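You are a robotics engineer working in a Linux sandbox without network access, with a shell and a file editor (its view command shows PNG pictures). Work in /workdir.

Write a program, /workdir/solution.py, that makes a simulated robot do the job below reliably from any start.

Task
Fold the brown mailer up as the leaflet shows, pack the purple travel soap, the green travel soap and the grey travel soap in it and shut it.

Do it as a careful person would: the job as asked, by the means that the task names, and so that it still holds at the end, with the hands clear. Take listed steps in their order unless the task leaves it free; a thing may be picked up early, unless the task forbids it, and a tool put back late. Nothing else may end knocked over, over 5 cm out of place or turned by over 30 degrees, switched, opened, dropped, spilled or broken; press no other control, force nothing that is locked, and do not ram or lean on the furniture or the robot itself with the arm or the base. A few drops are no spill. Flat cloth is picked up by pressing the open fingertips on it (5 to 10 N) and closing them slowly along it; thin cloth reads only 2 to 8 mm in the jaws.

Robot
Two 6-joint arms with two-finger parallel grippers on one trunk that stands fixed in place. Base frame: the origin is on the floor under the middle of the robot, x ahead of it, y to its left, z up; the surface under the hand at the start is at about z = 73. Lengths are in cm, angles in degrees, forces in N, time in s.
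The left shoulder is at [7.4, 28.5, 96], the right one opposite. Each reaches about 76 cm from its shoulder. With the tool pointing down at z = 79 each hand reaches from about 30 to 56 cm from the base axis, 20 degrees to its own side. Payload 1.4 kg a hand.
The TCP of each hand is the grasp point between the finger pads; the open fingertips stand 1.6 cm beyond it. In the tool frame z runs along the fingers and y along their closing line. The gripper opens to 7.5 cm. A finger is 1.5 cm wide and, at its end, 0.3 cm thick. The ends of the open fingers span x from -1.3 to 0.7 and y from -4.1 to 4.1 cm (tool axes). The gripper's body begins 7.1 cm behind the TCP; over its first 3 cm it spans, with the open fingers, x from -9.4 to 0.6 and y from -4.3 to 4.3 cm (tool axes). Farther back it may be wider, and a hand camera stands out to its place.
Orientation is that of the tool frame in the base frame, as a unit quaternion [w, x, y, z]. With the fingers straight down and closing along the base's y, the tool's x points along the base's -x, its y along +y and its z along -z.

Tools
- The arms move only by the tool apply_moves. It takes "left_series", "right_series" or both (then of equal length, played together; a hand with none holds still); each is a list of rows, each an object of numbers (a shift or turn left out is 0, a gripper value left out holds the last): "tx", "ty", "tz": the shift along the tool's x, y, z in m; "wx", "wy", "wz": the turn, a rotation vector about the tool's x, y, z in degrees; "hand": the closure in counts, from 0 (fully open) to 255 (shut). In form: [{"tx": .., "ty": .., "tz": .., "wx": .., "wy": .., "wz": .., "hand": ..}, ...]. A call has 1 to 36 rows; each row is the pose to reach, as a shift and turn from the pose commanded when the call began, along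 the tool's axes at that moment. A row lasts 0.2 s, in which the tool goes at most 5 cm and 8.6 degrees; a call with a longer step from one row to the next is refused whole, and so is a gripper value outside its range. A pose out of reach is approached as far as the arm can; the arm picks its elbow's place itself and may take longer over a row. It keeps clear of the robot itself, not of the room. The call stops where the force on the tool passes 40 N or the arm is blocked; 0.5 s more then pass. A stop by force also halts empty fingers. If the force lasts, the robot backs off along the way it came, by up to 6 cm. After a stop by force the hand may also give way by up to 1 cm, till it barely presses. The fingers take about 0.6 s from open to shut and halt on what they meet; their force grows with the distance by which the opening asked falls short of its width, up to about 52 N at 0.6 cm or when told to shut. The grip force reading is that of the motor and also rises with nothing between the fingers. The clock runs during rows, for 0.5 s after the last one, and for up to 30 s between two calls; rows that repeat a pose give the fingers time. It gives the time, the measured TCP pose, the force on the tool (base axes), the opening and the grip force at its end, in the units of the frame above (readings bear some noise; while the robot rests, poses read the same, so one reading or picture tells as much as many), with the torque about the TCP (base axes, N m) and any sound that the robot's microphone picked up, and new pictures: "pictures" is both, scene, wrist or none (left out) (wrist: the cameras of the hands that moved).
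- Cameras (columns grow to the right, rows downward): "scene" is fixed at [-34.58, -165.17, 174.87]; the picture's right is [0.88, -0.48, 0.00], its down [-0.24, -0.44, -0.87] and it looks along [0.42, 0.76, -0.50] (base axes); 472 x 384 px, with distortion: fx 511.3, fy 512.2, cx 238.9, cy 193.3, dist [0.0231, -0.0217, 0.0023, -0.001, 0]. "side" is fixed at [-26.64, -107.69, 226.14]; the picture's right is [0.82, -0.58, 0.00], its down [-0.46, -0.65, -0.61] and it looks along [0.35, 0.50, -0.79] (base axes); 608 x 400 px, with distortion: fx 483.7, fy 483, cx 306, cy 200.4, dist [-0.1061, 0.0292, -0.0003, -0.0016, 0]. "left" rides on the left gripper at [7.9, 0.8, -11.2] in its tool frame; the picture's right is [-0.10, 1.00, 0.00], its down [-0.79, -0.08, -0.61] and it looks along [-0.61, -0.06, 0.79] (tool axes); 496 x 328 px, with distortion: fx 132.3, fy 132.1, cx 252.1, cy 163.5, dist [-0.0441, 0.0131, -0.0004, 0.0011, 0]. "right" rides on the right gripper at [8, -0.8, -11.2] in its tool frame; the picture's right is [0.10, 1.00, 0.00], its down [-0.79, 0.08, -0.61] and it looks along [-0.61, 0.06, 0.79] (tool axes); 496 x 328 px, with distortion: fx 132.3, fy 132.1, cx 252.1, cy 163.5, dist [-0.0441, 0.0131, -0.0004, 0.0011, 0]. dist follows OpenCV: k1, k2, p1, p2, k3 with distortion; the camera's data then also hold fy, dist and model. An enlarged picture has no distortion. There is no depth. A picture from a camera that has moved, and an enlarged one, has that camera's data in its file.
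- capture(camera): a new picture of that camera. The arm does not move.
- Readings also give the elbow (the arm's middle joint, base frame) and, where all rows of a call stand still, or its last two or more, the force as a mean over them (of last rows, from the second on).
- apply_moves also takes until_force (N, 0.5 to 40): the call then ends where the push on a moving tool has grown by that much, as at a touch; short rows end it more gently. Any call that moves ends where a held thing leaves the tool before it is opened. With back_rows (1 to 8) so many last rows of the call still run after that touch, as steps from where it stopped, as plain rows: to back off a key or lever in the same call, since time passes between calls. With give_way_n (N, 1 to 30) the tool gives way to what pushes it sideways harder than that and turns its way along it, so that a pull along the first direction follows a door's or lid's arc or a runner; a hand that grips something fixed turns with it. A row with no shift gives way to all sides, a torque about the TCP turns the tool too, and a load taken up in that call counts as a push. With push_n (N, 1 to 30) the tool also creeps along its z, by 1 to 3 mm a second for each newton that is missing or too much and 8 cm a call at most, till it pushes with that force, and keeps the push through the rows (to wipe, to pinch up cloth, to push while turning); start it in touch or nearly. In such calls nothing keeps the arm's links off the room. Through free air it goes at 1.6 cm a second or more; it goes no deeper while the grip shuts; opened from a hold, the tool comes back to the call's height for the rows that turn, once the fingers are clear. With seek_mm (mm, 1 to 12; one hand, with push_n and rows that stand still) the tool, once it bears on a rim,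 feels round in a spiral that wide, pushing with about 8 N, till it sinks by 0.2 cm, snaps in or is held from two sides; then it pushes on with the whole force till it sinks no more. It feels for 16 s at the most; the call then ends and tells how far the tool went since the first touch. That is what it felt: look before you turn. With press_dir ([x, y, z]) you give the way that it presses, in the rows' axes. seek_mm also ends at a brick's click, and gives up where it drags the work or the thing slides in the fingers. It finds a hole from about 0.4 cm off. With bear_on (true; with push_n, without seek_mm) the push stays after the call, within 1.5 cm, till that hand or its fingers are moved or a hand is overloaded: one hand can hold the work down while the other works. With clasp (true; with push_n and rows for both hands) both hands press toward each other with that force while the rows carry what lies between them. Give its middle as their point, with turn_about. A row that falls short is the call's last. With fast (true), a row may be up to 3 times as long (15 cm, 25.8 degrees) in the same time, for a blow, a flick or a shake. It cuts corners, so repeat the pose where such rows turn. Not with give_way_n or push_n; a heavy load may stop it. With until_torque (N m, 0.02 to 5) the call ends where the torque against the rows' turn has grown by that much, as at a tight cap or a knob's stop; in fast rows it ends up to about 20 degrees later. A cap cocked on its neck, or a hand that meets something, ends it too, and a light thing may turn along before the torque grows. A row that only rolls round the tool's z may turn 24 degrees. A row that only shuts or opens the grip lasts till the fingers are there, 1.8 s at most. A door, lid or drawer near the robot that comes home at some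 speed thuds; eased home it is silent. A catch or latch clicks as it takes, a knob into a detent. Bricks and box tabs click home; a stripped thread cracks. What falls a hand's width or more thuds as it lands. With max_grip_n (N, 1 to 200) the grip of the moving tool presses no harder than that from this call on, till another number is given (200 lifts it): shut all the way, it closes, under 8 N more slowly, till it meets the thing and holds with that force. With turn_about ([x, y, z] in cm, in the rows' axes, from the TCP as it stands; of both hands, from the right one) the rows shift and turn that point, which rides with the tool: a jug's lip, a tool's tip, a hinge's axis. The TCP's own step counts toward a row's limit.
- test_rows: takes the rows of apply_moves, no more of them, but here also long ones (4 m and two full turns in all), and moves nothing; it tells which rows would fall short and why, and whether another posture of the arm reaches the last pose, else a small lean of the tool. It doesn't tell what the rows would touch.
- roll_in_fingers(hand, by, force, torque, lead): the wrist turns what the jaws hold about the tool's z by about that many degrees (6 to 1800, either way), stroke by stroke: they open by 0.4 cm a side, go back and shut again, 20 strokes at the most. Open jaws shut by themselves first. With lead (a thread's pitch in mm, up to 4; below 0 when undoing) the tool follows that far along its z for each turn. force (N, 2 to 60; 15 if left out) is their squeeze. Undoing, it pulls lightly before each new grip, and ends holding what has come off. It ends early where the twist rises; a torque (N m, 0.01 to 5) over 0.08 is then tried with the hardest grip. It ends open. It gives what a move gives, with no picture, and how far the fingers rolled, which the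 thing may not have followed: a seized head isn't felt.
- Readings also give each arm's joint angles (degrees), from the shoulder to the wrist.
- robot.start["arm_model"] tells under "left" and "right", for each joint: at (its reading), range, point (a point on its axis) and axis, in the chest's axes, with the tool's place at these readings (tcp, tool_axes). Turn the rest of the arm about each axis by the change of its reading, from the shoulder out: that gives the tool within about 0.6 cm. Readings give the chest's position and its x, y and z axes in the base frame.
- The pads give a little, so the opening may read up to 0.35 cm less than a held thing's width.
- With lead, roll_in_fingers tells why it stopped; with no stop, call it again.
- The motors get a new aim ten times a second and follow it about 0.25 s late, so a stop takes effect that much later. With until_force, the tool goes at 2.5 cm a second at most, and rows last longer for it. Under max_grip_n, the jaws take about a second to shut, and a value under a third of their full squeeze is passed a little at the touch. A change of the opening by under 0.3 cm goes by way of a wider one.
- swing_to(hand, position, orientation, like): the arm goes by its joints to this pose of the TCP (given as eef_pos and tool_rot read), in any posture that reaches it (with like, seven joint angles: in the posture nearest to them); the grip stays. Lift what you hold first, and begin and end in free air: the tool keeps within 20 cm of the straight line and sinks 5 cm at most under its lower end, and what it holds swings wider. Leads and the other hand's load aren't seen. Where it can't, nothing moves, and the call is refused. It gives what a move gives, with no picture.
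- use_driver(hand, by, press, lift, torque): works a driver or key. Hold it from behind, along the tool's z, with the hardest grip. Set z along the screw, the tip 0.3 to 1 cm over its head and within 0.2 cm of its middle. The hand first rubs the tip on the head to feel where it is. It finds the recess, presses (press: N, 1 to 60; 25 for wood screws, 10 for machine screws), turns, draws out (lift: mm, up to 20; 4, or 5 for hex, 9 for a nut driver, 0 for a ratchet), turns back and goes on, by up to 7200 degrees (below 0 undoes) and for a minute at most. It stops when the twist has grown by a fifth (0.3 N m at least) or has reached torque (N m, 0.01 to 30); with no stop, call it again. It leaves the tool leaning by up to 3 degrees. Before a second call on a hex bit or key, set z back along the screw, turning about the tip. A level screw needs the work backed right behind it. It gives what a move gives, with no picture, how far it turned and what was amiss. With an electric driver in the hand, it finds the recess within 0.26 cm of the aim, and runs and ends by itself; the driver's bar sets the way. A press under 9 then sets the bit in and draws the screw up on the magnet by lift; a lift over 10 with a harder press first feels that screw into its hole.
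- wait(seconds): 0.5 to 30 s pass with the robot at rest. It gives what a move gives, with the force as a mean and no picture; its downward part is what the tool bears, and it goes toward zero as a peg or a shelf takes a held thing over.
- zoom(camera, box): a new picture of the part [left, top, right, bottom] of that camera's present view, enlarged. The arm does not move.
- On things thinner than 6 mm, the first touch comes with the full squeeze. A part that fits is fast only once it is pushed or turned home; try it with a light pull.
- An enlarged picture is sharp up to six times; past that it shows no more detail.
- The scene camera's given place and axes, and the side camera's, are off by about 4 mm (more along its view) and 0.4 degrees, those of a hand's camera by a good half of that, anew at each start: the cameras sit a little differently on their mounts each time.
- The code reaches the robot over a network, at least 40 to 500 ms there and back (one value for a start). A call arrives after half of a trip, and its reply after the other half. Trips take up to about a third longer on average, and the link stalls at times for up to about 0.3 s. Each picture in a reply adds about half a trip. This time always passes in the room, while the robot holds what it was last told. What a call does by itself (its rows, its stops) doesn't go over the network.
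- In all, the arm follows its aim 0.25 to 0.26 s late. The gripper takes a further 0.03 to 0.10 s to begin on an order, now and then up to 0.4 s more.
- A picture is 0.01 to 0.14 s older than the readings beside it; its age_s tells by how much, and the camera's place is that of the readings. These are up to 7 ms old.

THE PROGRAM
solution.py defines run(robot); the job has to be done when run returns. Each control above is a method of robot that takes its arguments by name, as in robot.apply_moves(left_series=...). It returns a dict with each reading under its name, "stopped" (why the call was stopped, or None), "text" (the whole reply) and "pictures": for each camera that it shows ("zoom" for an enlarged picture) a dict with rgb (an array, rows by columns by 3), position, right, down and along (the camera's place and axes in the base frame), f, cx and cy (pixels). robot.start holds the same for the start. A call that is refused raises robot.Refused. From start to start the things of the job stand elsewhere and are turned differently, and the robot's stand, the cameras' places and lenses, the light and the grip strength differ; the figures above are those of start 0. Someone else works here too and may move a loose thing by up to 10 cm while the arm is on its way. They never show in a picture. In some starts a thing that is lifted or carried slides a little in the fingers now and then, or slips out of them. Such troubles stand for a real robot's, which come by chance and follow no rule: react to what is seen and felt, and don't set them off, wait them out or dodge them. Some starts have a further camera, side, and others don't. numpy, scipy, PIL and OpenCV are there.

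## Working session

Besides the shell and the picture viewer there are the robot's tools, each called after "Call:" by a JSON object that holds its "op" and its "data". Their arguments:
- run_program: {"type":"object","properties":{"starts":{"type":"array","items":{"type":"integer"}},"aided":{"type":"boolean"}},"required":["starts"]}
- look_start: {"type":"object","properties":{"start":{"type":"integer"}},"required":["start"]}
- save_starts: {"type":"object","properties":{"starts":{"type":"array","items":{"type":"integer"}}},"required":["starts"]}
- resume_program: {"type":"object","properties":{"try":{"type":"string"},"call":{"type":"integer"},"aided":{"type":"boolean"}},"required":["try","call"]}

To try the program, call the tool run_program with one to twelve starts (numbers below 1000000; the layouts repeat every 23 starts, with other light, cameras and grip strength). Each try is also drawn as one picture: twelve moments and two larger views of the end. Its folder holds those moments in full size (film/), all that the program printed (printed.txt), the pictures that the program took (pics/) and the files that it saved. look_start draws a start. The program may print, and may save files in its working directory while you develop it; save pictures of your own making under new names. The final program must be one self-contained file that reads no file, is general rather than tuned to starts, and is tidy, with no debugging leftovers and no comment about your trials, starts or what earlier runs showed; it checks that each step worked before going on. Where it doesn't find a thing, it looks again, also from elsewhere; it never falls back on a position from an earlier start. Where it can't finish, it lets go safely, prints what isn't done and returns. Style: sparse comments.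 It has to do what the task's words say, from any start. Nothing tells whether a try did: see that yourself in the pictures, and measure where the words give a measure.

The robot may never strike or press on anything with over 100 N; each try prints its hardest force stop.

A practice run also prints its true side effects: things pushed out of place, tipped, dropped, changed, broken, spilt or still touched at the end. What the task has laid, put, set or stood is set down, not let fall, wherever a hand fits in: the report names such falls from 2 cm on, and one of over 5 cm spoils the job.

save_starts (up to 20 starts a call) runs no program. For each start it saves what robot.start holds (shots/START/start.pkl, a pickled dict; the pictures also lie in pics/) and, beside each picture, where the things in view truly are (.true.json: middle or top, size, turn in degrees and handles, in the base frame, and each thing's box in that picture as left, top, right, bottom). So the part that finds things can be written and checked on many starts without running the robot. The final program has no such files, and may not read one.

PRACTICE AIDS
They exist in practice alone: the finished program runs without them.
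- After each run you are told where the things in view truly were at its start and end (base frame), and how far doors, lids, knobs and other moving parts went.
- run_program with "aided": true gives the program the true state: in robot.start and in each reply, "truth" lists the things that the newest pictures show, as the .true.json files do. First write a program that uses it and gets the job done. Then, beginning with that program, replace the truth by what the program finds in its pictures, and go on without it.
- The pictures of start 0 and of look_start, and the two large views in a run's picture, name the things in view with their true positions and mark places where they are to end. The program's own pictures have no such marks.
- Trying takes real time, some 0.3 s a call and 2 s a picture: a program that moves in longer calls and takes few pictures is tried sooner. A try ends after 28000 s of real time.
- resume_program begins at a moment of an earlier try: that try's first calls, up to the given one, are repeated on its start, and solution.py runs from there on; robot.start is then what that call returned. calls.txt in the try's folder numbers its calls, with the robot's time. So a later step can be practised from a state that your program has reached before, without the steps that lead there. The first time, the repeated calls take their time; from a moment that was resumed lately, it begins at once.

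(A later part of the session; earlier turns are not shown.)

```bash
cd /workdir; cat src/c_shape.py src/d_sight.py src/d_table.py; cat logs.sh show.sh ed.py; cat dry2.py
```

```text
from b_model import *

SHELF = np.array([-10, -40, 80.5]), np.array([15.5, 40, 86.5])


@lru_cache(maxsize=None)
def hand_spheres(width):
    """Spheres (x, y, z, radius) that fill the gripper, in the tool frame."""
    out = []
    for z in (1.4, 0.8, 0.1, -0.7, -1.6, -2.6, -3.8, -5.2, -6.6):
        r = np.interp(-z, [-1.6, 1.3, 5.3], [0.16, 0.38, 1.15])
        heel = np.interp(-z, [-1.6, 2.7, 4.2], [-0.45, -4.6, -9.2])
        for x in np.linspace(0.75 - r, heel + r, 2 + int((0.7 - heel - 2 * r) / (0.4 + r))):
            out += [(x, k * (width / 2 + r), z, r) for k in (1, -1)]
    out += [(x, y, -8.6, 1.4) for x in np.linspace(-8, -0.5, 5) for y in np.linspace(-2.9, 2.9, 4)]
    out += [(-4.4, 0, z, 3.0) for z in (-11, -13.5, -16, -18.5)] + [(-8, 0, -11.5, 1.6)]
    out += [(x, 0, -12, 0.9) for x in (-0.5, 1.2, 2.9, 4.6, 6.2)] + [(8.3, 0, -11.7, 2.2)]
    return np.array(out)


def arm_spheres(arm, T, width):
    """Spheres that fill the hand and its arm, in the base frame, and the margin to the joint limits."""
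    _, margin, (shoulder, elbow, p4, w) = arm.solve(T)
    hand = hand_spheres(round(float(width), 1))
    lat = np.cross(UP, unit((w - arm.base) * [1, 1, 0]))
    motor = np.cross(lat, unit(w - p4))
    links = [(*(w - d * motor), 3.2) for d in (4, 7)] + [(*p4, 3.8), (*(p4 + w) / 2, 3.5)]
    links += [(*(p4 + s * (elbow - p4)), 3.6) for s in np.linspace(0.15, 1, 6)]
    links += [(*(elbow + s * (shoulder - elbow)), 4.0) for s in (0.2, 0.4, 0.6)]
    return np.vstack([np.column_stack([apply(T, hand[:, :3]), hand[:, 3]]), links]), margin


def block_distance(spheres, low, high):
    d = np.maximum(low - spheres[:, :3], spheres[:, :3] - high)
    return np.linalg.norm(np.maximum(d, 0), axis=1) + np.minimum(d.max(1), 0) - spheres[:, 3]


def mutual_distance(a, b):
    return np.min(cdist(a[:, :3], b[:, :3]) - a[:, 3:] - b[:, 3])


def panel_distance(spheres, frame, outline):
    p = apply(inv(frame), spheres[:, :3])
    e = np.roll(outline, -1, 0) - outline
    d = p[:, None, :2] - outline
    t = np.clip(np.sum(d * e, 2) / np.sum(e * e, 1), 0, 1)
    side = np.linalg.norm(d - t[..., None] * e, axis=2).min(1) * ~inside(outline, p[:, :2])
    return np.hypot(side, p[:, 2] - CARD / 2) - CARD / 2 - spheres[:, 3]


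def prism_distance(spheres, outline, height):
    aside, above = beyond(outline, spheres), spheres[:, 2] - TABLE - height
    return np.min(np.hypot(aside.clip(0), above.clip(0)) - spheres[:, 3])
from c_shape import *

# Ranges of log(red / green), log(blue / green) and log(green), each less that of the table.
COLOURS = {
    'table': [(-0.1, 0.08), (-0.12, 0.09), (-0.9, 0.4)],
    'card': [(0.17, 0.6), (-0.4, 0.03), (-1.5, 0.6)],
    'purple': [(0.17, 0.9), (0.22, 0.9), (-1.2, 0.7)],
    'green': [(-0.12, 0.1), (-0.03, 0.2), (0.14, 1)],
    'grey': [(-0.03, 0.18), (0.12, 0.35), (-0.6, 0.9)],
}


def build_edges(step=0.6):
    points, outward, owner = [], [], []
    for i, (_, _, _, outline) in enumerate(PANELS.values()):
        for a, b in zip(outline, np.roll(outline, -1, 0)):
            count = max(1, int(np.linalg.norm(b - a) / step))
            for s in (np.arange(count) + 0.5) / count:
                points.append([*(a + s * (b - a)), CARD / 2])
                outward.append(unit([(b - a)[1], (a - b)[0], 0]))
                owner.append(i)
    return np.array(points), np.array(outward), np.array(owner)


def build_lineage():
    carried = np.zeros((len(PANELS), len(HINGES)))
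    for i, name in enumerate(PANELS):
        while name != 'base':
            carried[i, HINGES.index(name)] = 1
            name = PANELS[name][0]
    return carried


def build_patches(step=2.4):
    xy = np.mgrid[-24:24.1:step, -11.4:30:step].reshape(2, -1).T
    owner, which = np.nonzero([inside(p[3], xy, -0.2) for p in PANELS.values()])
    return np.pad(xy[which], ((0, 0), (0, 1))), owner


def spread(frames, points, owner):
    """Where points of the flat blank lie, with its panels at these frames."""
    return np.einsum('nij,nj->ni', frames[owner, :3, :3], points) + frames[owner, :3, 3]


EDGE_POINTS, EDGE_OUTWARD, EDGE_OWNER = build_edges()
PATCHES = build_patches()
LINEAGE = build_lineage()
CUT = distance([p[3] for p in PANELS.values()], EDGE_POINTS + 0.05 * EDGE_OUTWARD) > 0


def likeness(kind, colours):
    """From 0 to 1: how like that kind of thing the colours are."""
    low, high = np.array(COLOURS[kind], float).T[..., None]
    return np.clip(0.5 + np.min(np.minimum(colours - low, high - colours) / [[0.05], [0.05], [0.12]], 0), 0, 1)


def small_pose(x):
    return pose(x[3:6], cv2.Rodrigues(np.radians(x[:3]))[0])


def twist(point, axis):
    return np.radians(np.r_[axis, cross(point, axis)])


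def frame_twists(T):
    """The twists of a degree about, and a centimetre along, each axis of the frame."""
    return np.column_stack([twist(T[:3, 3], a) for a in T[:3, :3].T] + [np.r_[0, 0, 0, a] for a in T[:3, :3].T])


def first_hit(eye, points, frames):
    """For the ray through each point: how far on it meets card (1 = at the point), and on which panel."""
    depth, which = np.full(len(points), np.inf), np.full(len(points), -1)
    for i, (frame, (_, _, _, outline)) in enumerate(zip(frames, PANELS.values())):
        back = inv(frame)
        o = apply(back, eye)
        d = apply(back, points) - o
        t = (CARD / 2 - o[2]) / np.where(abs(d[:, 2]) < 1e-9, 1e-9, d[:, 2])
        hit = (t > 0) & (t < depth) & inside(outline, o[:2] + t[:, None] * d[:, :2], 0.12)
        depth[hit], which[hit] = t[hit], i
    return depth, which


class View:
    """One picture, with the camera's pose as far as it is known."""

    def __init__(self, name, picture, reading, spheres, tint=None):
        self.name, self.picture, self.reading, self.spheres = name, picture, reading, spheres
        self.jitter = np.zeros(6)
        u, _, v = np.linalg.svd(np.column_stack([picture[k] for k in ('right', 'down', 'along')]))
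        self.pose = self.given = pose(picture['position'], u @ v)
        r, g, b = np.log(gaussian_filter(picture['rgb'].astype(np.float32), (0.7, 0.7, 0)) + 3).transpose(2, 0, 1)
        self.size = np.array(g.shape[::-1])
        self.colours = np.array([r - g, b - g, g])
        self.tint = self.table_tint() if tint is None else tint
        self.colours -= self.tint[:, None, None]
        self.brown = (self.colours[0] - 0.5 * self.colours[1]) / 0.38

    def table_tint(self):
        """The table's colour in this camera. All colours are then reckoned from it."""
        points = np.mgrid[20:80, -60:60, TABLE:TABLE + 1].reshape(3, -1).T
        colours = self.colours_at(points[self.clear(points)])
        green = (colours[0] < 0.08) & (colours[1] < -0.09)
        return np.median(colours[:, green], axis=1) if green.sum() > 50 else np.array([-0.09, -0.22, 4.85])

    def colours_at(self, points):
        uv = self.project(points)
        return np.array([self.sample(c, uv) for c in self.colours])

    def project(self, points):
        c = self.picture
        d = apply(inv(self.pose), points)
        z = np.maximum(d[..., 2], 0.3 * np.linalg.norm(d, axis=-1))
        x, y = d[..., 0] / z, d[..., 1] / z
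        k1, k2, p1, p2, k3 = c.get('dist', np.zeros(5))
        r = x * x + y * y
        g = 1 + k1 * r + k2 * r * r + k3 * r ** 3
        return np.stack([c['cx'] + c['f'] * (x * g + 2 * p1 * x * y + p2 * (r + 2 * x * x)),
                         c['cy'] + c.get('fy', c['f']) * (y * g + p1 * (r + 2 * y * y) + 2 * p2 * x * y)], -1)

    def shows(self, points, border=3):
        uv = self.project(points)
        d = apply(inv(self.pose), points)
        return np.all((uv > border) & (uv < self.size - 1 - border), -1) & (d[..., 2] > 0.3 * np.linalg.norm(d, axis=-1))

    def sample(self, image, uv):
        return map_coordinates(image, [uv[..., 1], uv[..., 0]], order=1, mode='nearest')

    def clear(self, points):
        """Which of the points are in the picture and not behind the robot."""
        eye = self.pose[:3, 3]
        c = self.spheres[:, :3] - eye
        keep = np.linalg.norm(c, axis=1) > self.spheres[:, 3] + 3.5
        c, r = c[keep].astype(np.float32), self.spheres[keep, 3] + 0.25
        shown = self.shows(points)
        ray = points[shown] - eye
        span = np.linalg.norm(ray, axis=1)[:, None]
        along = (ray / span).astype(np.float32) @ c.T
        behind = np.any((along > np.sqrt(np.sum(c * c, 1) - r * r).astype(np.float32)) & (along < span), 1)
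        t = (np.array(SHELF)[:, None] - eye) / np.where(ray == 0, 1e-9, ray)
        shown[shown] = ~behind & (t.min(0).max(1).clip(0) > t.max(0).min(1).clip(None, 1))
        return shown

    def edges(self, frames, which=slice(None)):
        """The mailer's edges that this view should show."""
        eye, owner = self.pose[:3, 3], EDGE_OWNER[which]
        F = frames[owner]
        X = spread(frames, EDGE_POINTS[which], owner)
        out = np.einsum('nij,nj->ni', F[:, :3, :3], EDGE_OUTWARD[which])
        face = F[:, :3, 2]
        span = np.linalg.norm(X - eye, axis=1)
        across = np.cross(np.cross(face, out), X - eye)
        across /= np.linalg.norm(across, axis=1)[:, None]
        across *= np.where(np.sum(across * out, 1) < 0, -1, 1)[:, None]
        depth, _ = first_hit(eye, X - 0.05 * out, frames)
        keep = self.clear(X) & ((1 - depth) * span < 0.45)
        X, face, across, owner, out = X[keep], face[keep], across[keep], owner[keep], out[keep]
        X = X + face * (CARD / 2 * np.clip(np.sum(face * across, 1) * 4, -1, 1))[:, None]
        free = np.all([first_hit(eye, X + d * across, frames)[1] < 0 for d in (0.3, 0.7)], 0)
        uv = self.project(X)
        tangent = self.project(X + 0.05 * np.cross(face, out)) - uv
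        normal = tangent[:, ::-1] * [1, -1] / np.linalg.norm(tangent, axis=1)[:, None].clip(1e-9)
        scale = np.sum((self.project(X + 0.05 * across) - uv) * normal, 1) / 0.05
        return dict(X=X, across=across, owner=owner, free=free, uv=uv, step=normal * scale[:, None], pixel=1 / abs(scale))

    def contrast(self, e):
        """How well the picture bears these edges out, by its changes of light and colour across them."""
        pitch = np.maximum(0.07, 0.8 * e['pixel'])[:, None]
        across = (np.arange(-7, 5) * pitch)[..., None] * e['step'][:, None]
        side = e['step'][:, ::-1] * [1, -1]
        uv = e['uv'][:, None, None] + across[:, :, None] + np.array([-0.3, 0, 0.3])[:, None] * side[:, None, None]
        light, brown = (self.sample(image, uv).mean(2) for image in (self.colours[2], self.brown))
        change = (abs(light[:, 3:] - light[:, :-3]) + 0.3 * abs(brown[:, 3:] - brown[:, :-3])).max(1)
        card = brown[:, :4].max(1) > 0.65
        return 0.6 * np.sum((np.clip(change / 0.1, 0, 2) * card - 1) * np.minimum(1, 0.12 / e['pixel']))

    def match(self, e, reach):
        """How far across each edge the picture shows it (cm), and how clearly."""
        reach = np.maximum(reach, 2.5 * e['pixel'])
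        pitch = np.maximum(reach / 24, 0.6 * e['pixel'])
        s = np.arange(-30, 31) * pitch[:, None]
        uv = e['uv'][:, None] + s[..., None] * e['step'][:, None]
        brown, lit = self.sample(self.brown, uv), self.sample(self.colours[2], uv[:, 12:]) > -0.75
        score = (brown[:, 4:-8] - brown[:, 8:-4]) * (brown[:, :-12] > 0.65) * (brown[:, 12:] < brown[:, :-12] - 0.5)
        score *= e['free'][:, None] * lit
        s = s[:, 6:-6]
        best = np.argmax(np.minimum(score, 0.6) * (1.2 - (s / reach[:, None]) ** 2).clip(0), 1)[:, None]
        near = score * (abs(np.arange(s.shape[1]) - best) <= 4)
        peak = near.max(1)
        weight = (near - 0.5 * peak[:, None]).clip(0) + 1e-12
        return np.sum(weight * s, 1) / weight.sum(1), (peak > 0.16) * 1.0


class Sight:
    """Keeps the mailer's pose, its fold angles and the errors of arms and cameras, and fits them to pictures."""

    def __init__(self, arms):
        self.arms = arms
        arm = [2.5, 2.5, 2, 2.5, 2.5, 3] + [0.6] * 6 + [0.5] * 6 + [0.25] * 6
        self.slots = {'left': slice(0, 24), 'right': slice(24, 48), 'scene': slice(48, 54), 'side': slice(54, 60)}
        self.errors = np.zeros(60)
        self.cover = np.diag(np.square(arm * 2 + [0.4, 0.4, 0.4, 0.4, 0.4, 0.8] * 2))
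        self.local = {side: np.zeros(6) for side in SIDES}
        self.box = np.eye(4)
        self.angles = dict(FLAT)

    def true(self, side, reading):
        arm = self.arms[side]
        return arm.bent(reading, arm.error_terms(reading) @ self.errors[self.slots[side]][:18] + self.local[side])

    def aim(self, side, T):
        reading = T
        for _ in range(3):
            reading = reading @ inv(self.true(side, reading)) @ T
        return reading

    def frames(self, box=None, angles=None):
        return (self.box if box is None else box) @ np.array(list(panel_frames(angles or self.angles).values()))

    def place(self, view, errors=None, jitter=None):
        """Sets the view's pose; gives its twists for the lasting errors and for the passing ones."""
        x = (self.errors if errors is None else errors)[self.slots[view.name]]
        jitter = view.jitter if jitter is None else jitter
        if view.reading is None:
            view.pose = view.given @ small_pose(x + 0.1 * jitter)
            return frame_twists(view.pose), 0.1 * frame_twists(view.pose)
        arm = self.arms[view.name]
        terms = arm.error_terms(view.reading)
        view.pose = arm.bent(view.reading, terms @ x[:18] + jitter) @ inv(view.reading) @ view.given @ small_pose(x[18:])
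        joints = np.column_stack([twist(*s) for s in arm.screws(view.reading)])
        return np.hstack([joints @ terms, frame_twists(view.pose)]), joints

    def fit(self, views, slide, doubts, box=None, angles=None):
        """Fits the edges in the views. slide: doubt of the box's place (cm); doubts: of the folds (degrees)."""
        box0, angles0 = (self.box if box is None else box), (angles or self.angles)
        size = 79 + 6 * len(views)
        prior = np.diag(1 / np.r_[np.ones(60), slide * 4, slide, slide, [doubts.get(h, 1.0) for h in HINGES],
                                  [0.3] * 6 * len(views)] ** 2)
        prior[:60, :60] = np.linalg.inv(self.cover)
        u, cover, doubt = np.zeros(size), np.linalg.inv(prior), np.linalg.inv(prior)
        for shrink in (1, 0.7, 0.5, 0.3, 0.2, 0.1, 0.05, 0, 0):
            box = box0 @ small_pose(np.r_[0, 0, u[60:63], 0])
            angles = {h: angles0[h] + d for h, d in zip(HINGES, u[63:79])}
            frames = self.frames(box, angles)
            hinges = np.column_stack([twist(apply(F, p), F[:3, :3] @ cross(o, UP))
                                      for F, (_, p, o, _) in zip(frames[1:], list(PANELS.values())[1:])])
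            parts = []
            for i, view in enumerate(views):
                lasting, passing = self.place(view, self.errors + u[:60], u[79 + 6 * i:85 + 6 * i])
                e = view.edges(frames)
                w = np.hstack([np.cross(e['X'], e['across']), e['across']])
                J = np.zeros((len(w), size))
                J[:, self.slots[view.name]] = -w @ lasting
                J[:, 79 + 6 * i:85 + 6 * i] = -w @ passing
                J[:, 60:63] = w @ frame_twists(box)[:, 2:5]
                J[:, 63:79] = w @ hinges * LINEAGE[e['owner']]
                reach = 0.3 + 2.2 * np.sqrt(np.sum(J @ (shrink ** 2 * doubt + cover * (shrink < 1)) * J, 1)).clip(0, 2)
                offset, clear = view.match(e, reach)
                parts.append((J, offset, clear, reach, 0.1 + e['pixel'], e['owner'], e['free']))
                view.found = e, offset, clear
            J, offset, clear, reach, noise, owner, free = map(np.concatenate, zip(*parts))
            step = np.zeros(size)
            for soft in (0.6, 0.35, 0.25):
                weight = clear / noise ** 2 / (1 + ((offset - J @ step) / (soft * reach)) ** 2) ** 2
                cover = np.linalg.inv(prior + J.T * weight @ J)
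                step = cover @ (J.T @ (weight * offset) - prior @ u)
            u += step
        good = (clear > 0) & (abs(offset - J @ step) < 0.06 + noise * 0.6)
        return SimpleNamespace(
            box=box0 @ small_pose(np.r_[0, 0, u[60:63], 0]), angles={h: angles0[h] + d for h, d in zip(HINGES, u[63:79])},
            doubts=dict(zip(HINGES, np.sqrt(np.diag(cover))[63:79])), errors=self.errors + u[:60], cover=cover[:60, :60],
            jitters=list(zip(views, u[79:].reshape(-1, 6))),
            good=int(good.sum()), share=good[free].mean() if free.any() else 0.0, strain=float(u @ prior @ u),
            support={n: (int(good[owner == i].sum()), int(np.sum(free & (owner == i)))) for i, n in enumerate(PANELS)})

    def scan(self, views, fit, hinge):
        """The angle of this fold, from all that it can have, whose edges the views show best."""
        moved = LINEAGE[EDGE_OWNER, HINGES.index(hinge)] * CUT > 0
        tries = np.r_[fit.angles[hinge], -45:(125 if hinge.startswith(('ear', 'wing', 'tuck', 'inner')) else 95):3]
        score = [sum(view.contrast(view.edges(frames, moved)) for view in views)
                 for frames in (self.frames(fit.box, {**fit.angles, hinge: angle}) for angle in tries)]
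        score = score - np.minimum(abs(tries - tries[0]) / 3, 5)
        return tries[score.argmax()]

    def search(self, views):
        """The mailer's rough pose anywhere on the table, from where the views show card."""
        shape = spread(self.frames(np.eye(4)), *PATCHES)
        low, step = np.array([-15, -70, TABLE]), np.array([1.25, 1.25, 3])
        cells = np.array([90, 113, round(shape[:, 2].max() / 3) + 1])
        points = low + step * np.indices(cells).reshape(3, -1).T
        votes = np.zeros(len(points))
        for view in views:
            self.place(view)
            seen = view.clear(points)
            votes[seen] += 2 * likeness('card', view.colours_at(points[seen])) - 1
        votes = gaussian_filter(votes.reshape(cells), (1, 1, 0))
        places = np.mgrid[20:62:1.25, -36:36:1.25, TABLE:TABLE + 1].reshape(3, -1).T
        found = []
        for yaw in range(0, 360, 6):
            index = np.round((places[:, None] + shape @ rot(UP, yaw).T - low) / step).astype(int).clip(0, cells - 1)
            score = votes[tuple(index.T)].mean(0)
            found.append((score.max(), yaw, *places[score.argmax()]))
        _, yaw, *place = max(found)
        return pose(place, rot(UP, yaw))

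    def accept(self, fit):
        self.box, self.angles, self.errors = fit.box, fit.angles, fit.errors
        self.cover = fit.cover + 1e-4 * np.eye(60)
        for view, jitter in fit.jitters:
            view.jitter = self.local[view.name] = jitter
            self.place(view)
from d_sight import *

SOAP = np.array([9.1, 5.0, 1.8])
SOAPS = ('purple', 'green', 'grey')


def from_above(views, points, kinds):
    """For each kind, how much the points look like it (-1 to 1; 0 if unseen). Sharper views count more."""
    flat = points.reshape(-1, 3)
    total, weights = np.zeros((len(kinds), len(flat))), np.full(len(flat), 1e-9)
    for view in views:
        seen = view.clear(flat)
        ray = view.pose[:3, 3] - flat[seen]
        span = np.linalg.norm(ray, axis=1)
        weight = (ray[:, 2] / span) ** 2 * np.minimum(view.picture['f'] / span, 8) ** 2
        colours = view.colours_at(flat[seen])
        if 'green' in kinds and seen.any():
            light = np.full(len(flat), np.median(colours[2]))
            light[seen] = colours[2]
            light = np.clip(128 + 80 * light, 0, 255).astype(np.uint8).reshape(points.shape[:2])
            colours[2] -= np.clip((cv2.medianBlur(light, 41).ravel()[seen] - 128.0) / 80, -0.25, 0.25)
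        total[:, seen] += weight * (2 * np.array([likeness(kind, colours) for kind in kinds]) - 1)
        weights[seen] += weight
    return (total / weights).reshape(-1, *points.shape[:2]).astype(np.float32)


def grid(low, high, z, cell=0.5):
    return np.mgrid[low[0]:high[0]:cell, low[1]:high[1]:cell, z:z + 0.5][..., 0].transpose(1, 2, 0)


def find_soap(views, kind, region, level=TABLE):
    """The pose of the soap's middle within the region, and how well it shows (up to 1)."""
    points = grid(region.min(0) - 7, region.max(0) + 7, level + 0.65 * SOAP[2])
    middles = points[14:-14, 14:-14, :2]
    soap, table, card = from_above(views, points, [kind, 'table', 'card'])
    ground = np.minimum(np.maximum(table, card), -soap)
    patch = grid((-7, -7), (7.1, 7.1), 0)

    def scores(yaw):
        out = np.max(abs(patch @ rot(UP, yaw))[..., :2] - SOAP[:2] / 2, -1)
        body, ring = np.clip(0.5 - out / 0.6, 0, 1), np.clip(0.5 + out / 0.6, 0, 1) * np.clip((2 - out) / 0.5, 0, 1)
        a, b = (cv2.matchTemplate(image, (mask / mask.sum()).astype(np.float32), cv2.TM_CCORR)
                for image, mask in ((soap, body), (ground, ring)))
        return (a + b) / 2 - (abs(a - b) - 0.35).clip(0) / 2

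    yaws = np.arange(0, 180, 7.5)
    score = np.array([scores(yaw) for yaw in yaws]) - ~inside(region, middles)
    best = np.unravel_index(score.argmax(), score.shape)
    weight = (score - score.max() + 0.06).clip(0) * (np.linalg.norm(middles - middles[best[1:]], axis=-1) < 2)
    middle = np.tensordot(weight.sum(0), middles) / weight.sum()
    yaw = np.angle(weight.sum((1, 2)) @ np.exp(2j * np.radians(yaws)), deg=True) / 2
    return pose([*middle, level + SOAP[2] / 2], rot(UP, yaw)), score.max()


def soap_outline(soap):
    return hull(apply(soap, np.array([[1, 1, 0], [1, -1, 0], [-1, 1, 0], [-1, -1, 0]]) * SOAP / 2))


def chart_table(views, covered):
    """The table's outline, and those of the large things that stand on it."""
    points = grid((5, -90), (112, 90), TABLE, 1.0)
    bare = cv2.morphologyEx((from_above(views, points, ['table'])[0] > 0).astype(np.uint8), cv2.MORPH_OPEN, np.ones((3, 3)))
    taken = distance(covered, points) < 1.5
    _, labels, stats, _ = cv2.connectedComponentsWithStats(bare | taken)
    outline = hull(points[(labels == 1 + stats[1:, 4].argmax()) & (bare > 0)])
    rest = (inside(outline, points, -2) & (bare == 0) & ~taken).astype(np.uint8)
    count, labels, stats, _ = cv2.connectedComponentsWithStats(cv2.morphologyEx(rest, cv2.MORPH_OPEN, cv2.getStructuringElement(cv2.MORPH_ELLIPSE, (7, 7))))
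    return outline, [hull(points[labels == i]) for i in range(1, count) if stats[i, 4] > 200]
#!/bin/bash
n=${R:-$(ls /workdir/runs | sort | tail -1 | cut -c1-3)}
for d in /workdir/runs/${n}_start${S:-*}; do echo "=== $d"; sed -e ':a;N;$!ba;s/\n      tip/ tip/g' $d/log.txt | sed -E "s/'//g; s/  +/ /g; s/: / /g; s/np.float64//g; s/\[ /[/g;s/ \]/]/g;s/apply_moves //" | grep -E "${G:-.}" | cut -c1-${C:-200} | tail -${N:-40}; tail -${P:-8} $d/printed.txt; done
#!/bin/bash
d=$(ls -d /workdir/runs/*/ | sort | tail -1); echo $d; sed -e ':a;N;$!ba;s/\n      tip/ tip/g' $d/log.txt | sed -E "s/'//g; s/  +/ /g; s/: / /g" | cut -c1-${C:-220} | tail -${N:-40}; tail -${P:-12} $d/printed.txt
rm -f /workdir/v.png; python3 /workdir/montage.py ${1:-4} ${2:-0.8} $(ls $d/snaps/*.png | tail -${M:-12} | head -${H:-99})
import os;os.chdir('/workdir')
def sub(p,*pairs):
    s=open(p).read()
    for a,b in pairs:
        assert s.count(a)==1,(p,a,s.count(a))
        s=s.replace(a,b)
    open(p,'w').write(s)
def between(p,a,b):
    s=open(p).read();i=s.index(a);return s[i:s.index(b,i)]
"""Kinematic dry run of the whole job on all layouts, from the start pictures."""
import sys,os,pickle,time
os.environ['DRY']='1'
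from dry import *
import x_lab
from x_lab import *
from data import *
import tempfile;os.chdir(tempfile.mkdtemp())
Arm.pressing=ghost
LOUD.update(mark=False,note=False,stop=True);Job.check_soaps=lambda j:j.look_over_table(SURVEY[0]);x_lab.snap=lambda *a,**k:None
D=pickle.load(open('/tmp/sets.pkl','rb'))
def survey(j):
    S,V,th=D.get(('v',N),D['s',N]);j.sight.box=S.box
    for side in SIDES: pass
    for st in SURVEY[:2]:
        for side in sorted(SIDES,key=lambda s:-OUTWARD[s]*j.where(s)[1,3]): j.raise_hand(side,*st)
    j.table,j.stands=chart_table(V,footprints(S.frames()))
    j.soaps={k:find_soap(V,k,j.table)[0] for k in SOAPS}
Job.survey=survey
def wrapm(name,f):
    g=getattr(Job,name)
    def h(j,*a): say('   *',name,f(j,*a));return g(j,*a)
    setattr(Job,name,h)
wrapm('slide_soap',lambda j,k,p:(k,j.soaps[k][:2,3].round().tolist(),p[:2].round().tolist()))
wrapm('drag_blank',lambda j,e:(e[:2,3].round().tolist(),round(heading(e)),round(j.flat_room(e),1)))
_g=Counted.__getattr__
def ga(s,k):
    f=_g(s,k)
    def h(**kw):
        r=f(**kw)
        if r['text']: say('@'+'/'.join([x.name+':%d'%x.lineno*(i==0) for i,x in enumerate([x for x in traceback.extract_stack()[::-1] if x.filename.endswith(('f_fold.py','g_lid.py','e_slide.py'))][:2])]))
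        return r
    return h
Counted.__getattr__=ga
wrapm('start_front',lambda j:say('AT',j.sight.box[:2,3].round()) or '')
def pry(j,*a): say('PRY',a);Folder.pry(j,*a);return True
def seat(j,k): j.clicks=2;Folder.seat_side(j,k)
Job.pry=pry;Job.seat_side=seat
_w=Job.width;Job.width=lambda j,s:4.85 if j.grip_limit[s]==20 and j.opening[s]==0 and j.sight.angles['outerR']>80 and len(j.packed)<3 else _w(j,s)
for N in map(int,sys.argv[2:]):
    open('log.txt','w');t=time.time();m=Mock(N)
    try: play(m,until=sys.argv[1])
    finally:
        L=[l.strip().replace('apply_moves ','').replace("'",'') for l in open('log.txt') if 'next' not in l and ('*' not in l or os.environ.get('V'))];print(N,'t',round(m.t),'cpu',round(time.time()-t),' ; '.join(L)[:1500])
```

```bash
cd /workdir; ls runs | tail -8; ls runs/093_start21 runs/093_start21/snaps; grep -n "" runs/093_start21/log.txt | sed -n '/fold_wings/,$p' | cut -c1-220 | head -120; nproc; free -g
```

```text
089_start9
090_start9
091_start9
092_start9
093_start0
093_start12
093_start21
093_start6
runs/093_start21:
calls.txt
ears_left.pkl
ears_right.pkl
film
film.png
fold_tuck.pkl
fold_wings.pkl
forces.txt
lay_out.pkl
lock_sides.pkl
log.txt
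looks
outer_left.pkl
outer_right.pkl
pack_soaps.pkl
pics
printed.txt
raise_back.pkl
raise_front.pkl
shut.pkl
snaps
solution.py
start_front.pkl
survey.pkl

runs/093_start21/snaps:
0011.png
0143.png
0179.png
0213.png
0256.png
0290.png
0319.png
0336.png
0362.png
0419.png
0474.png
0487.png
0489.png
0492.png
0494.png
0517.png
0519.png
0522.png
0524.png
0532.png
0534.png
0537.png
0539.png
0547.png
0549.png
0552.png
0554.png
0559.png
0581.png
0585.png
0587.png
0589.png
0591.png
0593.png
0595.png
0597.png
0600.png
0609.png
0611.png
0613.png
0615.png
0617.png
0619.png
0621.png
0624.png
0633.png
0635.png
0637.png
0639.png
0641.png
0643.png
0645.png
0648.png
0655.png
0667.png
0669.png
0671.png
0673.png
0675.png
0677.png
0679.png
0682.png
0691.png
0693.png
0695.png
0697.png
0699.png
0701.png
0704.png
0720.png
0730.png
73:== next fold_wings 474 t 912.5
74:  look 480 [41.3  0.2] -91 true ([41.7, 0.0], -92.0) 0.81 front 88/89 back 87/85
75:# 487 60 ([41.7, 0.3], -92.0, 0) {'wingR': 45, 'front': 89, 'ear_fL': 90, 'innerL': 88, 'topL': 91, 'outerL': 90, 'topR': 90, 'ear_bL': 90, 'ear_bR': 90, 'outerR': 90, 'innerR': 89}
76:      tip [12.65  5.56 13.17] F [-2.6 -0.9 -0.2] w 3.68
77:# 489 135 ([41.7, 0.4], -91.0, 0) {'wingR': 136, 'front': 89, 'ear_fL': 90, 'innerL': 88, 'topL': 91, 'outerL': 90, 'lid': -8, 'topR': 90, 'ear_bL': 90, 'ear_bR': 90}
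78:      tip [ 6.77  6.65 13.62] F [-2.7  0.8 -1.1] w 5.75
79:# 492 peak ([41.8, 0.6], -90.0, 0) {'wingR': 168, 'front': 89, 'ear_fL': 90, 'innerL': 88, 'lid': -9, 'topL': 91, 'outerL': 90, 'ear_bL': 90, 'topR': 90, 'ear_bR': 90}
80:      tip [ 4.88  7.42 13.49] F [-3.3  0.3 -0.9] w 2.16
81:# 494 off ([41.8, 0.6], -90.0, 0) {'front': 89, 'ear_fL': 90, 'innerL': 88, 'topL': 91, 'outerL': 90, 'wingR': 100, 'topR': 90, 'ear_bL': 90, 'ear_bR': 90, 'back': 86, 'outerR': 90}
82:      tip [14.51  4.23 13.67] F [ 0.9 -0.4  0.7] w 4.51
83:  look 495 [41.5  0.7] -89 true ([41.8, 0.6], -90.0) 0.85 front 88/89 back 87/86 wingR 96/?
84:  look 501 [41.5  0.7] -90 true ([41.8, 0.6], -90.0) 0.89 front 88/? back 87/?
85:  look 510 [41.2 -0.3] -89 true ([41.5, -0.3], -89.0) 0.84 front 87/89 back 86/86
86:# 517 60 ([41.5, -0.5], -89.0, 0) {'wingL': 41, 'front': 90, 'ear_fR': 90, 'innerR': 89, 'topR': 90, 'outerR': 90, 'topL': 91, 'ear_bR': 90, 'ear_bL': 90, 'outerL': 90, 'wingR': 100}
87:      tip [-12.73   5.78  13.15] F [ 2.6 -1.2 -0.2] w 3.61
88:# 519 135 ([41.6, -0.8], -91.0, 0) {'wingL': 137, 'front': 90, 'ear_fR': 90, 'innerR': 89, 'topR': 90, 'outerR': 90, 'lid': -9, 'topL': 91, 'ear_bR': 90, 'ear_bL': 90}
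89:      tip [-6.72  6.81 13.54] F [ 2.1  0.4 -0.6] w 5.73
90:# 522 peak ([41.7, -1.1], -91.0, 0) {'wingL': 169, 'front': 90, 'ear_fR': 90, 'lid': -10, 'innerR': 89, 'topR': 90, 'outerR': 90, 'topL': 91, 'ear_bR': 90, 'ear_bL': 90}
91:      tip [-4.54  7.43 13.32] F [ 1.8 -0.  -0.5] w 2.19
92:# 524 off ([41.7, -1.1], -91.0, 0) {'front': 90, 'ear_fR': 90, 'innerR': 89, 'topR': 90, 'wingL': 100, 'outerR': 90, 'topL': 91, 'ear_bR': 90, 'ear_bL': 90, 'back': 87, 'outerL': 90}
93:      tip [-14.47   4.45  13.56] F [-1.  -0.3  0.7] w 4.55
94:  look 525 [41.4 -1. ] -91 true ([41.7, -1.1], -91.0) 0.80 front 89/90 back 87/87 wingL 48/?
95:# 532 60 ([41.7, -1.1], -91.0, 0) {'wingL': 100, 'front': 90, 'ear_fR': 90, 'innerR': 89, 'topR': 90, 'outerR': 90, 'topL': 91, 'ear_bR': 90, 'ear_bL': 90, 'outerL': 90, 'innerL': 88}
96:      tip [-11.74   4.62  13.58] F [ 0.3  0.2 -0.1] w 3.66
97:# 534 135 ([41.7, -1.1], -91.0, 0) {'wingL': 140, 'front': 90, 'ear_fR': 90, 'innerR': 89, 'topR': 90, 'lid': -9, 'outerR': 90, 'topL': 91, 'ear_bR': 90, 'ear_bL': 90}
98:      tip [-6.35  6.26 13.82] F [ 0.9  0.3 -0.5] w 5.75
99:# 537 peak ([41.7, -1.1], -91.0, 0) {'wingL': 172, 'front': 90, 'ear_fR': 90, 'lid': -9, 'innerR': 89, 'topR': 90, 'outerR': 90, 'topL': 91, 'ear_bR': 90, 'ear_bL': 90}
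100:      tip [-4.67  7.11 13.47] F [ 2.6  0.  -1.7] w 2.02
101:# 539 off ([41.7, -1.1], -91.0, 0) {'front': 90, 'ear_fR': 90, 'wingL': 103, 'innerR': 89, 'topR': 90, 'outerR': 90, 'topL': 91, 'ear_bR': 90, 'ear_bL': 90, 'outerL': 90, 'innerL': 88}
102:      tip [-14.56   3.99  13.36] F [-1.  -0.9  0.3] w 4.53
103:  look 540 [41.4 -1. ] -91 true ([41.7, -1.1], -91.0) 0.79 front 89/90 back 87/87 wingL 42/?
104:# 547 60 ([41.7, -1.1], -91.0, 0) {'wingL': 103, 'front': 90, 'ear_fR': 90, 'innerR': 89, 'topR': 90, 'outerR': 90, 'topL': 91, 'ear_bR': 90, 'ear_bL': 90, 'outerL': 90, 'innerL': 88}
105:      tip [-11.65   4.69  13.59] F [-0.3 -0.3  0.1] w 3.7
106:# 549 135 ([41.7, -1.1], -91.0, 0) {'wingL': 138, 'front': 90, 'ear_fR': 90, 'innerR': 89, 'topR': 90, 'lid': -9, 'outerR': 90, 'topL': 91, 'ear_bR': 90, 'ear_bL': 90}
107:      tip [-6.36  6.18 13.86] F [ 1.1  0.5 -0.9] w 5.7
108:# 552 peak ([41.8, -1.2], -92.0, 0) {'wingL': 172, 'front': 90, 'ear_fR': 90, 'lid': -10, 'innerR': 89, 'topR': 90, 'outerR': 90, 'topL': 91, 'ear_bR': 90, 'ear_bL': 90}
109:      tip [-4.88  7.35 13.52] F [ 4.3  0.9 -2. ] w 1.91
110:# 554 off ([41.8, -1.2], -92.0, 0) {'front': 90, 'ear_fR': 90, 'wingL': 104, 'innerR': 89, 'topR': 90, 'outerR': 90, 'topL': 91, 'ear_bR': 90, 'ear_bL': 90, 'outerL': 90, 'innerL': 88}
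111:      tip [-14.56   4.04  13.4 ] F [-0.8 -0.5  0.5] w 4.58
112:  look 555 [41.5 -1.2] -92 true ([41.8, -1.2], -92.0) 0.80 front 89/90 back 87/87 wingL 54/?
113:TROUBLE fold_wings 558 the fold "wingL" springs back too far ['fold_wings', 'insist']
114:# 559 trouble ([41.8, -1.2], -92.0, 0) {'front': 90, 'ear_fR': 90, 'innerR': 89, 'topR': 90, 'outerR': 90, 'ear_bR': 90, 'back': 87, 'wingR': 99, 'lid': -9, 'ear_fL': 90, 'innerL': 88}
115:  look 566 [41.6 -1.1] -92 true ([41.8, -1.2], -92.0) 0.91 front 88/? back 88/? wingR 99/99 wingL 104/104
116:== next fold_tuck 569 t 1081.8
117:  look 577 [43.2 -0.9] -93 true ([43.4, -1.0], -93.0) 0.85 front 88/90 back 88/87 tuck 45/44
118:# 581 fold_tuck ([43.4, -1.0], -93.0, 0) {}
119:== next shut 581 t 1103.5
120:# 585 6 ([43.4, -1.0], -93.0, 0) {'tuck': 64, 'lid': 17, 'wingR': 99, 'wingL': 103, 'topR': 90, 'topL': 91, 'back': 91, 'front': 90, 'innerR': 89, 'innerL': 88, 'outerR': 90}
121:      tip [-0.26  0.91 19.45] F [-1.  -0.5 -3.2] w 7.5
122:# 587 4 ([45.1, -0.7], -95.0, 0) {'tuck': 95, 'lid': 45, 'wingR': 99, 'front': 90, 'wingL': 103, 'topR': 90, 'topL': 91, 'back': 91, 'ear_fR': 90, 'innerR': 89, 'ear_fL': 90}
123:      tip [-0.66 -1.53 12.94] F [ 0.2  1.3 -1.5] w 4.35
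124:# 589 4 ([45.2, -0.7], -95.0, 0) {'tuck': 91, 'lid': 65, 'front': 90, 'wingR': 99, 'wingL': 103, 'topR': 90, 'topL': 91, 'ear_fR': 90, 'ear_fL': 90, 'innerR': 89, 'back': 91}
125:      tip [-0.61 -3.04  9.96] F [-0.1  2.2 -1.6] w 4.37
126:# 591 2 ([45.4, -1.5], -93.0, 0) {'tuck': 62, 'front': 90, 'lid': 76, 'wingR': 99, 'wingL': 103, 'ear_fR': 90, 'topR': 90, 'ear_fL': 90, 'topL': 91, 'innerR': 89, 'outerR': 90}
127:      tip [ 0.49 -4.18  8.78] F [-0.6  2.6 -3.9] w 3.68
128:# 593 1 ([45.4, -1.5], -93.0, 0) {'tuck': 60, 'front': 90, 'lid': 78, 'wingR': 99, 'ear_fR': 90, 'topR': 90, 'wingL': 103, 'innerR': 89, 'ear_fL': 90, 'outerR': 90, 'topL': 91}
129:      tip [ 0.79 -4.78  7.85] F [-0.6  1.6 -3.3] w 5.45
130:# 595 5 ([45.4, -1.5], -93.0, 0) {'tuck': 42, 'front': 90, 'lid': 86, 'ear_fR': 90, 'wingR': 99, 'ear_fL': 90, 'wingL': 103, 'innerR': 89, 'topR': 90, 'outerR': 90, 'innerL': 88}
131:      tip [ 0.43 -5.16  5.46] F [-2.5  3.1 -8.7] w 7.47
132:# 597 1 ([45.4, -1.5], -93.0, 0) {'tuck': 37, 'front': 90, 'lid': 86, 'ear_fR': 90, 'wingR': 99, 'ear_fL': 90, 'wingL': 103, 'innerR': 89, 'topR': 90, 'outerR': 90, 'innerL': 88}
133:      tip [ 0.58 -5.18  5.25] F [ -1.9   2.  -13.1] w 7.5
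134:# 600 1 ([45.4, -1.5], -93.0, 0) {'tuck': 40, 'front': 90, 'lid': 86, 'ear_fR': 90, 'wingR': 99, 'ear_fL': 90, 'wingL': 103, 'innerR': 89, 'topR': 90, 'outerR': 90, 'innerL': 88}
135:      tip [ 0.45 -4.9   5.56] F [-1.9  1.4 -3.5] w 7.45
136:  look 603 [45.2 -1.4] -93 true ([45.4, -1.5], -93.0) 0.86 front 88/? back 91/? lid 53/? tuck 42/?
137:# 609 6 ([45.4, -1.5], -93.0, 0) {'tuck': 41, 'lid': 54, 'wingR': 99, 'wingL': 103, 'topR': 90, 'topL': 91, 'front': 90, 'back': 91, 'innerR': 89, 'ear_fR': 90, 'innerL': 88}
138:      tip [-0.   -1.04 17.86] F [ 0.3 -0.   0.5] w 7.45
139:# 611 4 ([46.7, -1.6], -96.0, 0) {'tuck': 47, 'lid': 68, 'front': 90, 'wingR': 99, 'wingL': 103, 'topR': 90, 'topL': 91, 'back': 91, 'ear_fR': 90, 'innerR': 89, 'outerR': 90}
140:      tip [-0.18 -2.41 12.23] F [-0.5  1.9 -1.2] w 4.32
141:# 613 4 ([46.7, -1.6], -96.0, 0) {'tuck': 47, 'lid': 85, 'front': 90, 'wingR': 99, 'topR': 90, 'ear_fR': 90, 'wingL': 103, 'topL': 91, 'innerR': 89, 'ear_fL': 90, 'back': 91}
142:      tip [-0.18 -3.59  9.63] F [-0.3  2.2 -1.5] w 4.32
143:# 615 2 ([47.0, -1.6], -96.0, 0) {'tuck': 51, 'front': 90, 'lid': 84, 'wingR': 99, 'ear_fR': 90, 'topR': 90, 'innerR': 89, 'outerR': 90, 'wingL': 103, 'ear_fL': 90, 'back': 91}
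144:      tip [ 0.85 -4.56  7.99] F [-0.1  1.6 -2.7] w 3.7
145:# 617 1 ([47.0, -1.6], -95.0, 0) {'tuck': 54, 'front': 90, 'lid': 83, 'ear_fR': 90, 'wingR': 99, 'topR': 90, 'innerR': 89, 'outerR': 90, 'wingL': 103, 'ear_fL': 90, 'back': 91}
146:      tip [ 1.08 -5.27  7.04] F [-0.4  1.4 -2.1] w 5.5
147:# 619 5 ([47.5, -1.4], -96.0, 0) {'tuck': 41, 'front': 90, 'lid': 86, 'ear_fR': 90, 'wingR': 99, 'innerR': 89, 'topR': 90, 'outerR': 90, 'ear_fL': 90, 'wingL': 103, 'back': 91}
148:      tip [ 0.5  -5.22  5.45] F [-2.2  2.9 -8.5] w 7.5
149:# 621 1 ([47.5, -1.4], -96.0, 0) {'tuck': 36, 'front': 90, 'lid': 87, 'ear_fR': 90, 'wingR': 99, 'innerR': 89, 'topR': 90, 'outerR': 90, 'ear_fL': 90, 'wingL': 103, 'back': 91}
150:      tip [ 0.56 -5.34  5.18] F [ -3.2   4.5 -15.1] w 7.5
151:# 624 1 ([47.5, -1.4], -96.0, 0) {'tuck': 40, 'front': 90, 'lid': 86, 'ear_fR': 90, 'wingR': 99, 'innerR': 89, 'topR': 90, 'outerR': 90, 'ear_fL': 90, 'wingL': 103, 'back': 91}
152:      tip [ 0.26 -5.07  5.62] F [-2.6  3.4 -4.7] w 7.47
153:  look 627 [47.2 -1.4] -96 true ([47.5, -1.4], -96.0) 0.79 front 87/? back 92/? lid 50/? tuck 91/?
154:# 633 6 ([48.6, -1.4], -97.0, 0) {'tuck': 52, 'lid': 54, 'wingR': 99, 'wingL': 103, 'topR': 90, 'front': 90, 'topL': 91, 'back': 91, 'innerR': 89, 'ear_fR': 90, 'outerR': 90}
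155:      tip [-0.05 -0.22 15.02] F [ 0.4 -0.4  0.3] w 7.45
156:# 635 4 ([49.5, -1.5], -98.0, 0) {'tuck': 53, 'lid': 65, 'front': 90, 'wingR': 99, 'topR': 90, 'wingL': 103, 'topL': 91, 'ear_fR': 90, 'innerR': 89, 'back': 91, 'outerR': 90}
157:      tip [-0.16 -2.69 11.88] F [0.4 0.6 0.3] w 4.3
158:# 637 4 ([49.5, -1.5], -98.0, 0) {'tuck': 53, 'front': 90, 'lid': 80, 'wingR': 99, 'topR': 90, 'ear_fR': 90, 'wingL': 103, 'innerR': 89, 'topL': 91, 'ear_fL': 90, 'outerR': 90}
159:      tip [-0.13 -3.77  9.36] F [-0.4  1.9 -1.7] w 4.28
160:# 639 2 ([49.7, -1.5], -98.0, 0) {'tuck': 52, 'front': 90, 'lid': 82, 'wingR': 99, 'ear_fR': 90, 'topR': 90, 'innerR': 89, 'outerR': 90, 'wingL': 103, 'ear_fL': 90, 'back': 91}
161:      tip [ 0.94 -4.51  7.8 ] F [-0.6  1.7 -2.7] w 3.68
162:# 641 1 ([49.7, -1.5], -98.0, 0) {'tuck': 53, 'front': 90, 'lid': 82, 'ear_fR': 90, 'wingR': 99, 'topR': 90, 'innerR': 89, 'outerR': 90, 'wingL': 103, 'ear_fL': 90, 'back': 91}
163:      tip [ 1.06 -4.96  7.16] F [ 0.1 -0.  -1.1] w 5.47
164:# 643 5 ([50.8, -1.3], -99.0, 0) {'tuck': 47, 'front': 90, 'lid': 86, 'ear_fR': 90, 'wingR': 99, 'innerR': 89, 'topR': 90, 'outerR': 90, 'ear_fL': 90, 'wingL': 103, 'ear_bR': 90}
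165:      tip [ 0.65 -5.42  5.03] F [-2.   2.4 -7.6] w 7.5
166:# 645 1 ([50.8, -1.3], -99.0, 0) {'tuck': 47, 'front': 90, 'lid': 86, 'ear_fR': 90, 'wingR': 99, 'innerR': 89, 'topR': 90, 'outerR': 90, 'ear_fL': 90, 'wingL': 103, 'ear_bR': 90}
167:      tip [ 0.75 -5.53  4.77] F [ -1.7   2.1 -12.3] w 7.5
168:# 648 1 ([50.9, -1.3], -99.0, 0) {'tuck': 47, 'front': 90, 'lid': 86, 'ear_fR': 90, 'wingR': 99, 'innerR': 89, 'topR': 90, 'outerR': 90, 'ear_fL': 90, 'wingL': 103, 'ear_bR': 90}
169:      tip [ 0.56 -5.4   5.11] F [-1.6  2.  -2.7] w 7.5
170:  look 651 [50.5 -1.2] -99 true ([51.0, -1.3], -99.0) 0.90 front 88/? back 91/? lid 50/? tuck 59/47
171:TROUBLE shut 654 the fold "lid" springs back too far ['shut', 'insist']
172:# 655 trouble ([51.0, -1.3], -99.0, 0) {'topR': 90, 'wingR': 99, 'ear_fR': 90, 'outerR': 90, 'innerR': 89, 'ear_fL': 90, 'ear_bR': 90, 'topL': 91, 'wingL': 103, 'outerL': 90, 'tuck': 47}
173:  look 661 [50.6 -1.1] -99 true ([51.0, -1.3], -99.0) 0.94 front 87/? back 90/? lid 55/? tuck 46/?
174:# 667 6 ([51.0, -1.3], -99.0, 0) {'tuck': 47, 'lid': 54, 'wingR': 99, 'wingL': 103, 'topR': 90, 'topL': 91, 'front': 90, 'back': 91, 'innerR': 89, 'innerL': 89, 'ear_fR': 90}
175:      tip [-0.17 -0.86 18.  ] F [ 0.   0.4 -0.6] w 7.5
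176:# 669 4 ([52.1, -1.4], -100.0, 0) {'tuck': 47, 'lid': 68, 'front': 90, 'wingR': 99, 'wingL': 103, 'topR': 90, 'topL': 91, 'back': 91, 'ear_fR': 90, 'innerR': 89, 'ear_fL': 90}
177:      tip [-0.13 -2.4  12.16] F [-0.3  1.5 -0.7] w 4.35
178:# 671 4 ([52.1, -1.4], -100.0, 0) {'tuck': 48, 'lid': 86, 'front': 90, 'wingR': 99, 'topR': 90, 'wingL': 103, 'ear_fR': 90, 'topL': 91, 'innerR': 89, 'ear_fL': 90, 'back': 91}
179:      tip [-0.1  -3.54  9.34] F [ 0.   1.3 -0.6] w 4.35
180:# 673 2 ([52.4, -1.5], -100.0, 0) {'tuck': 52, 'front': 90, 'lid': 84, 'wingR': 99, 'ear_fR': 90, 'topR': 90, 'innerR': 89, 'outerR': 90, 'wingL': 103, 'ear_fL': 90, 'topL': 91}
181:      tip [ 0.98 -4.6   7.57] F [-0.2  1.2 -1.8] w 3.73
182:# 675 1 ([52.5, -1.5], -100.0, 0) {'tuck': 54, 'front': 90, 'lid': 83, 'ear_fR': 90, 'wingR': 99, 'topR': 90, 'innerR': 89, 'outerR': 90, 'wingL': 103, 'ear_fL': 90, 'back': 91}
183:      tip [ 1.13 -5.11  7.01] F [ 0.   0.5 -1. ] w 5.52
184:# 677 5 ([52.8, -1.4], -101.0, 0) {'tuck': 45, 'front': 91, 'lid': 86, 'ear_fR': 90, 'wingR': 99, 'innerR': 89, 'topR': 90, 'outerR': 90, 'ear_fL': 90, 'wingL': 103, 'back': 91}
185:      tip [ 0.66 -5.23  5.33] F [-2.6  2.8 -8.2] w 7.5
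186:# 679 1 ([52.8, -1.3], -101.0, 0) {'tuck': 40, 'front': 91, 'lid': 87, 'ear_fR': 90, 'wingR': 99, 'innerR': 89, 'topR': 90, 'outerR': 90, 'ear_fL': 90, 'wingL': 103, 'back': 91}
187:      tip [ 0.69 -5.34  5.08] F [ -2.4   2.8 -13.3] w 7.5
188:# 682 1 ([52.8, -1.3], -101.0, 0) {'tuck': 40, 'front': 91, 'lid': 86, 'ear_fR': 90, 'wingR': 99, 'topR': 90, 'innerR': 89, 'outerR': 90, 'ear_fL': 90, 'wingL': 103, 'back': 91}
189:      tip [ 0.29 -5.1   5.6 ] F [-1.8  2.1 -3.8] w 7.5
190:  look 685 [52.7 -1.5] -98 true ([53.0, -1.7], -98.0) 0.75 front 87/? back 85/? lid 66/? tuck 104/44
191:# 691 6 ([56.6, 5.9], -116.0, 0) {'wingR': 99, 'topR': 90, 'tuck': 43, 'lid': 28, 'innerR': 89, 'outerR': 90, 'ear_bR': 90, 'ear_fR': 90, 'back': 91, 'front': 91, 'wingL': 103}
192:      tip [ 0.19  0.92 14.4 ] F [0.1 0.1 0. ] w 7.5
2
               total        used        free      shared  buff/cache   available
Mem:               3           0           2           0           0           3
Swap:              0           0           0
```

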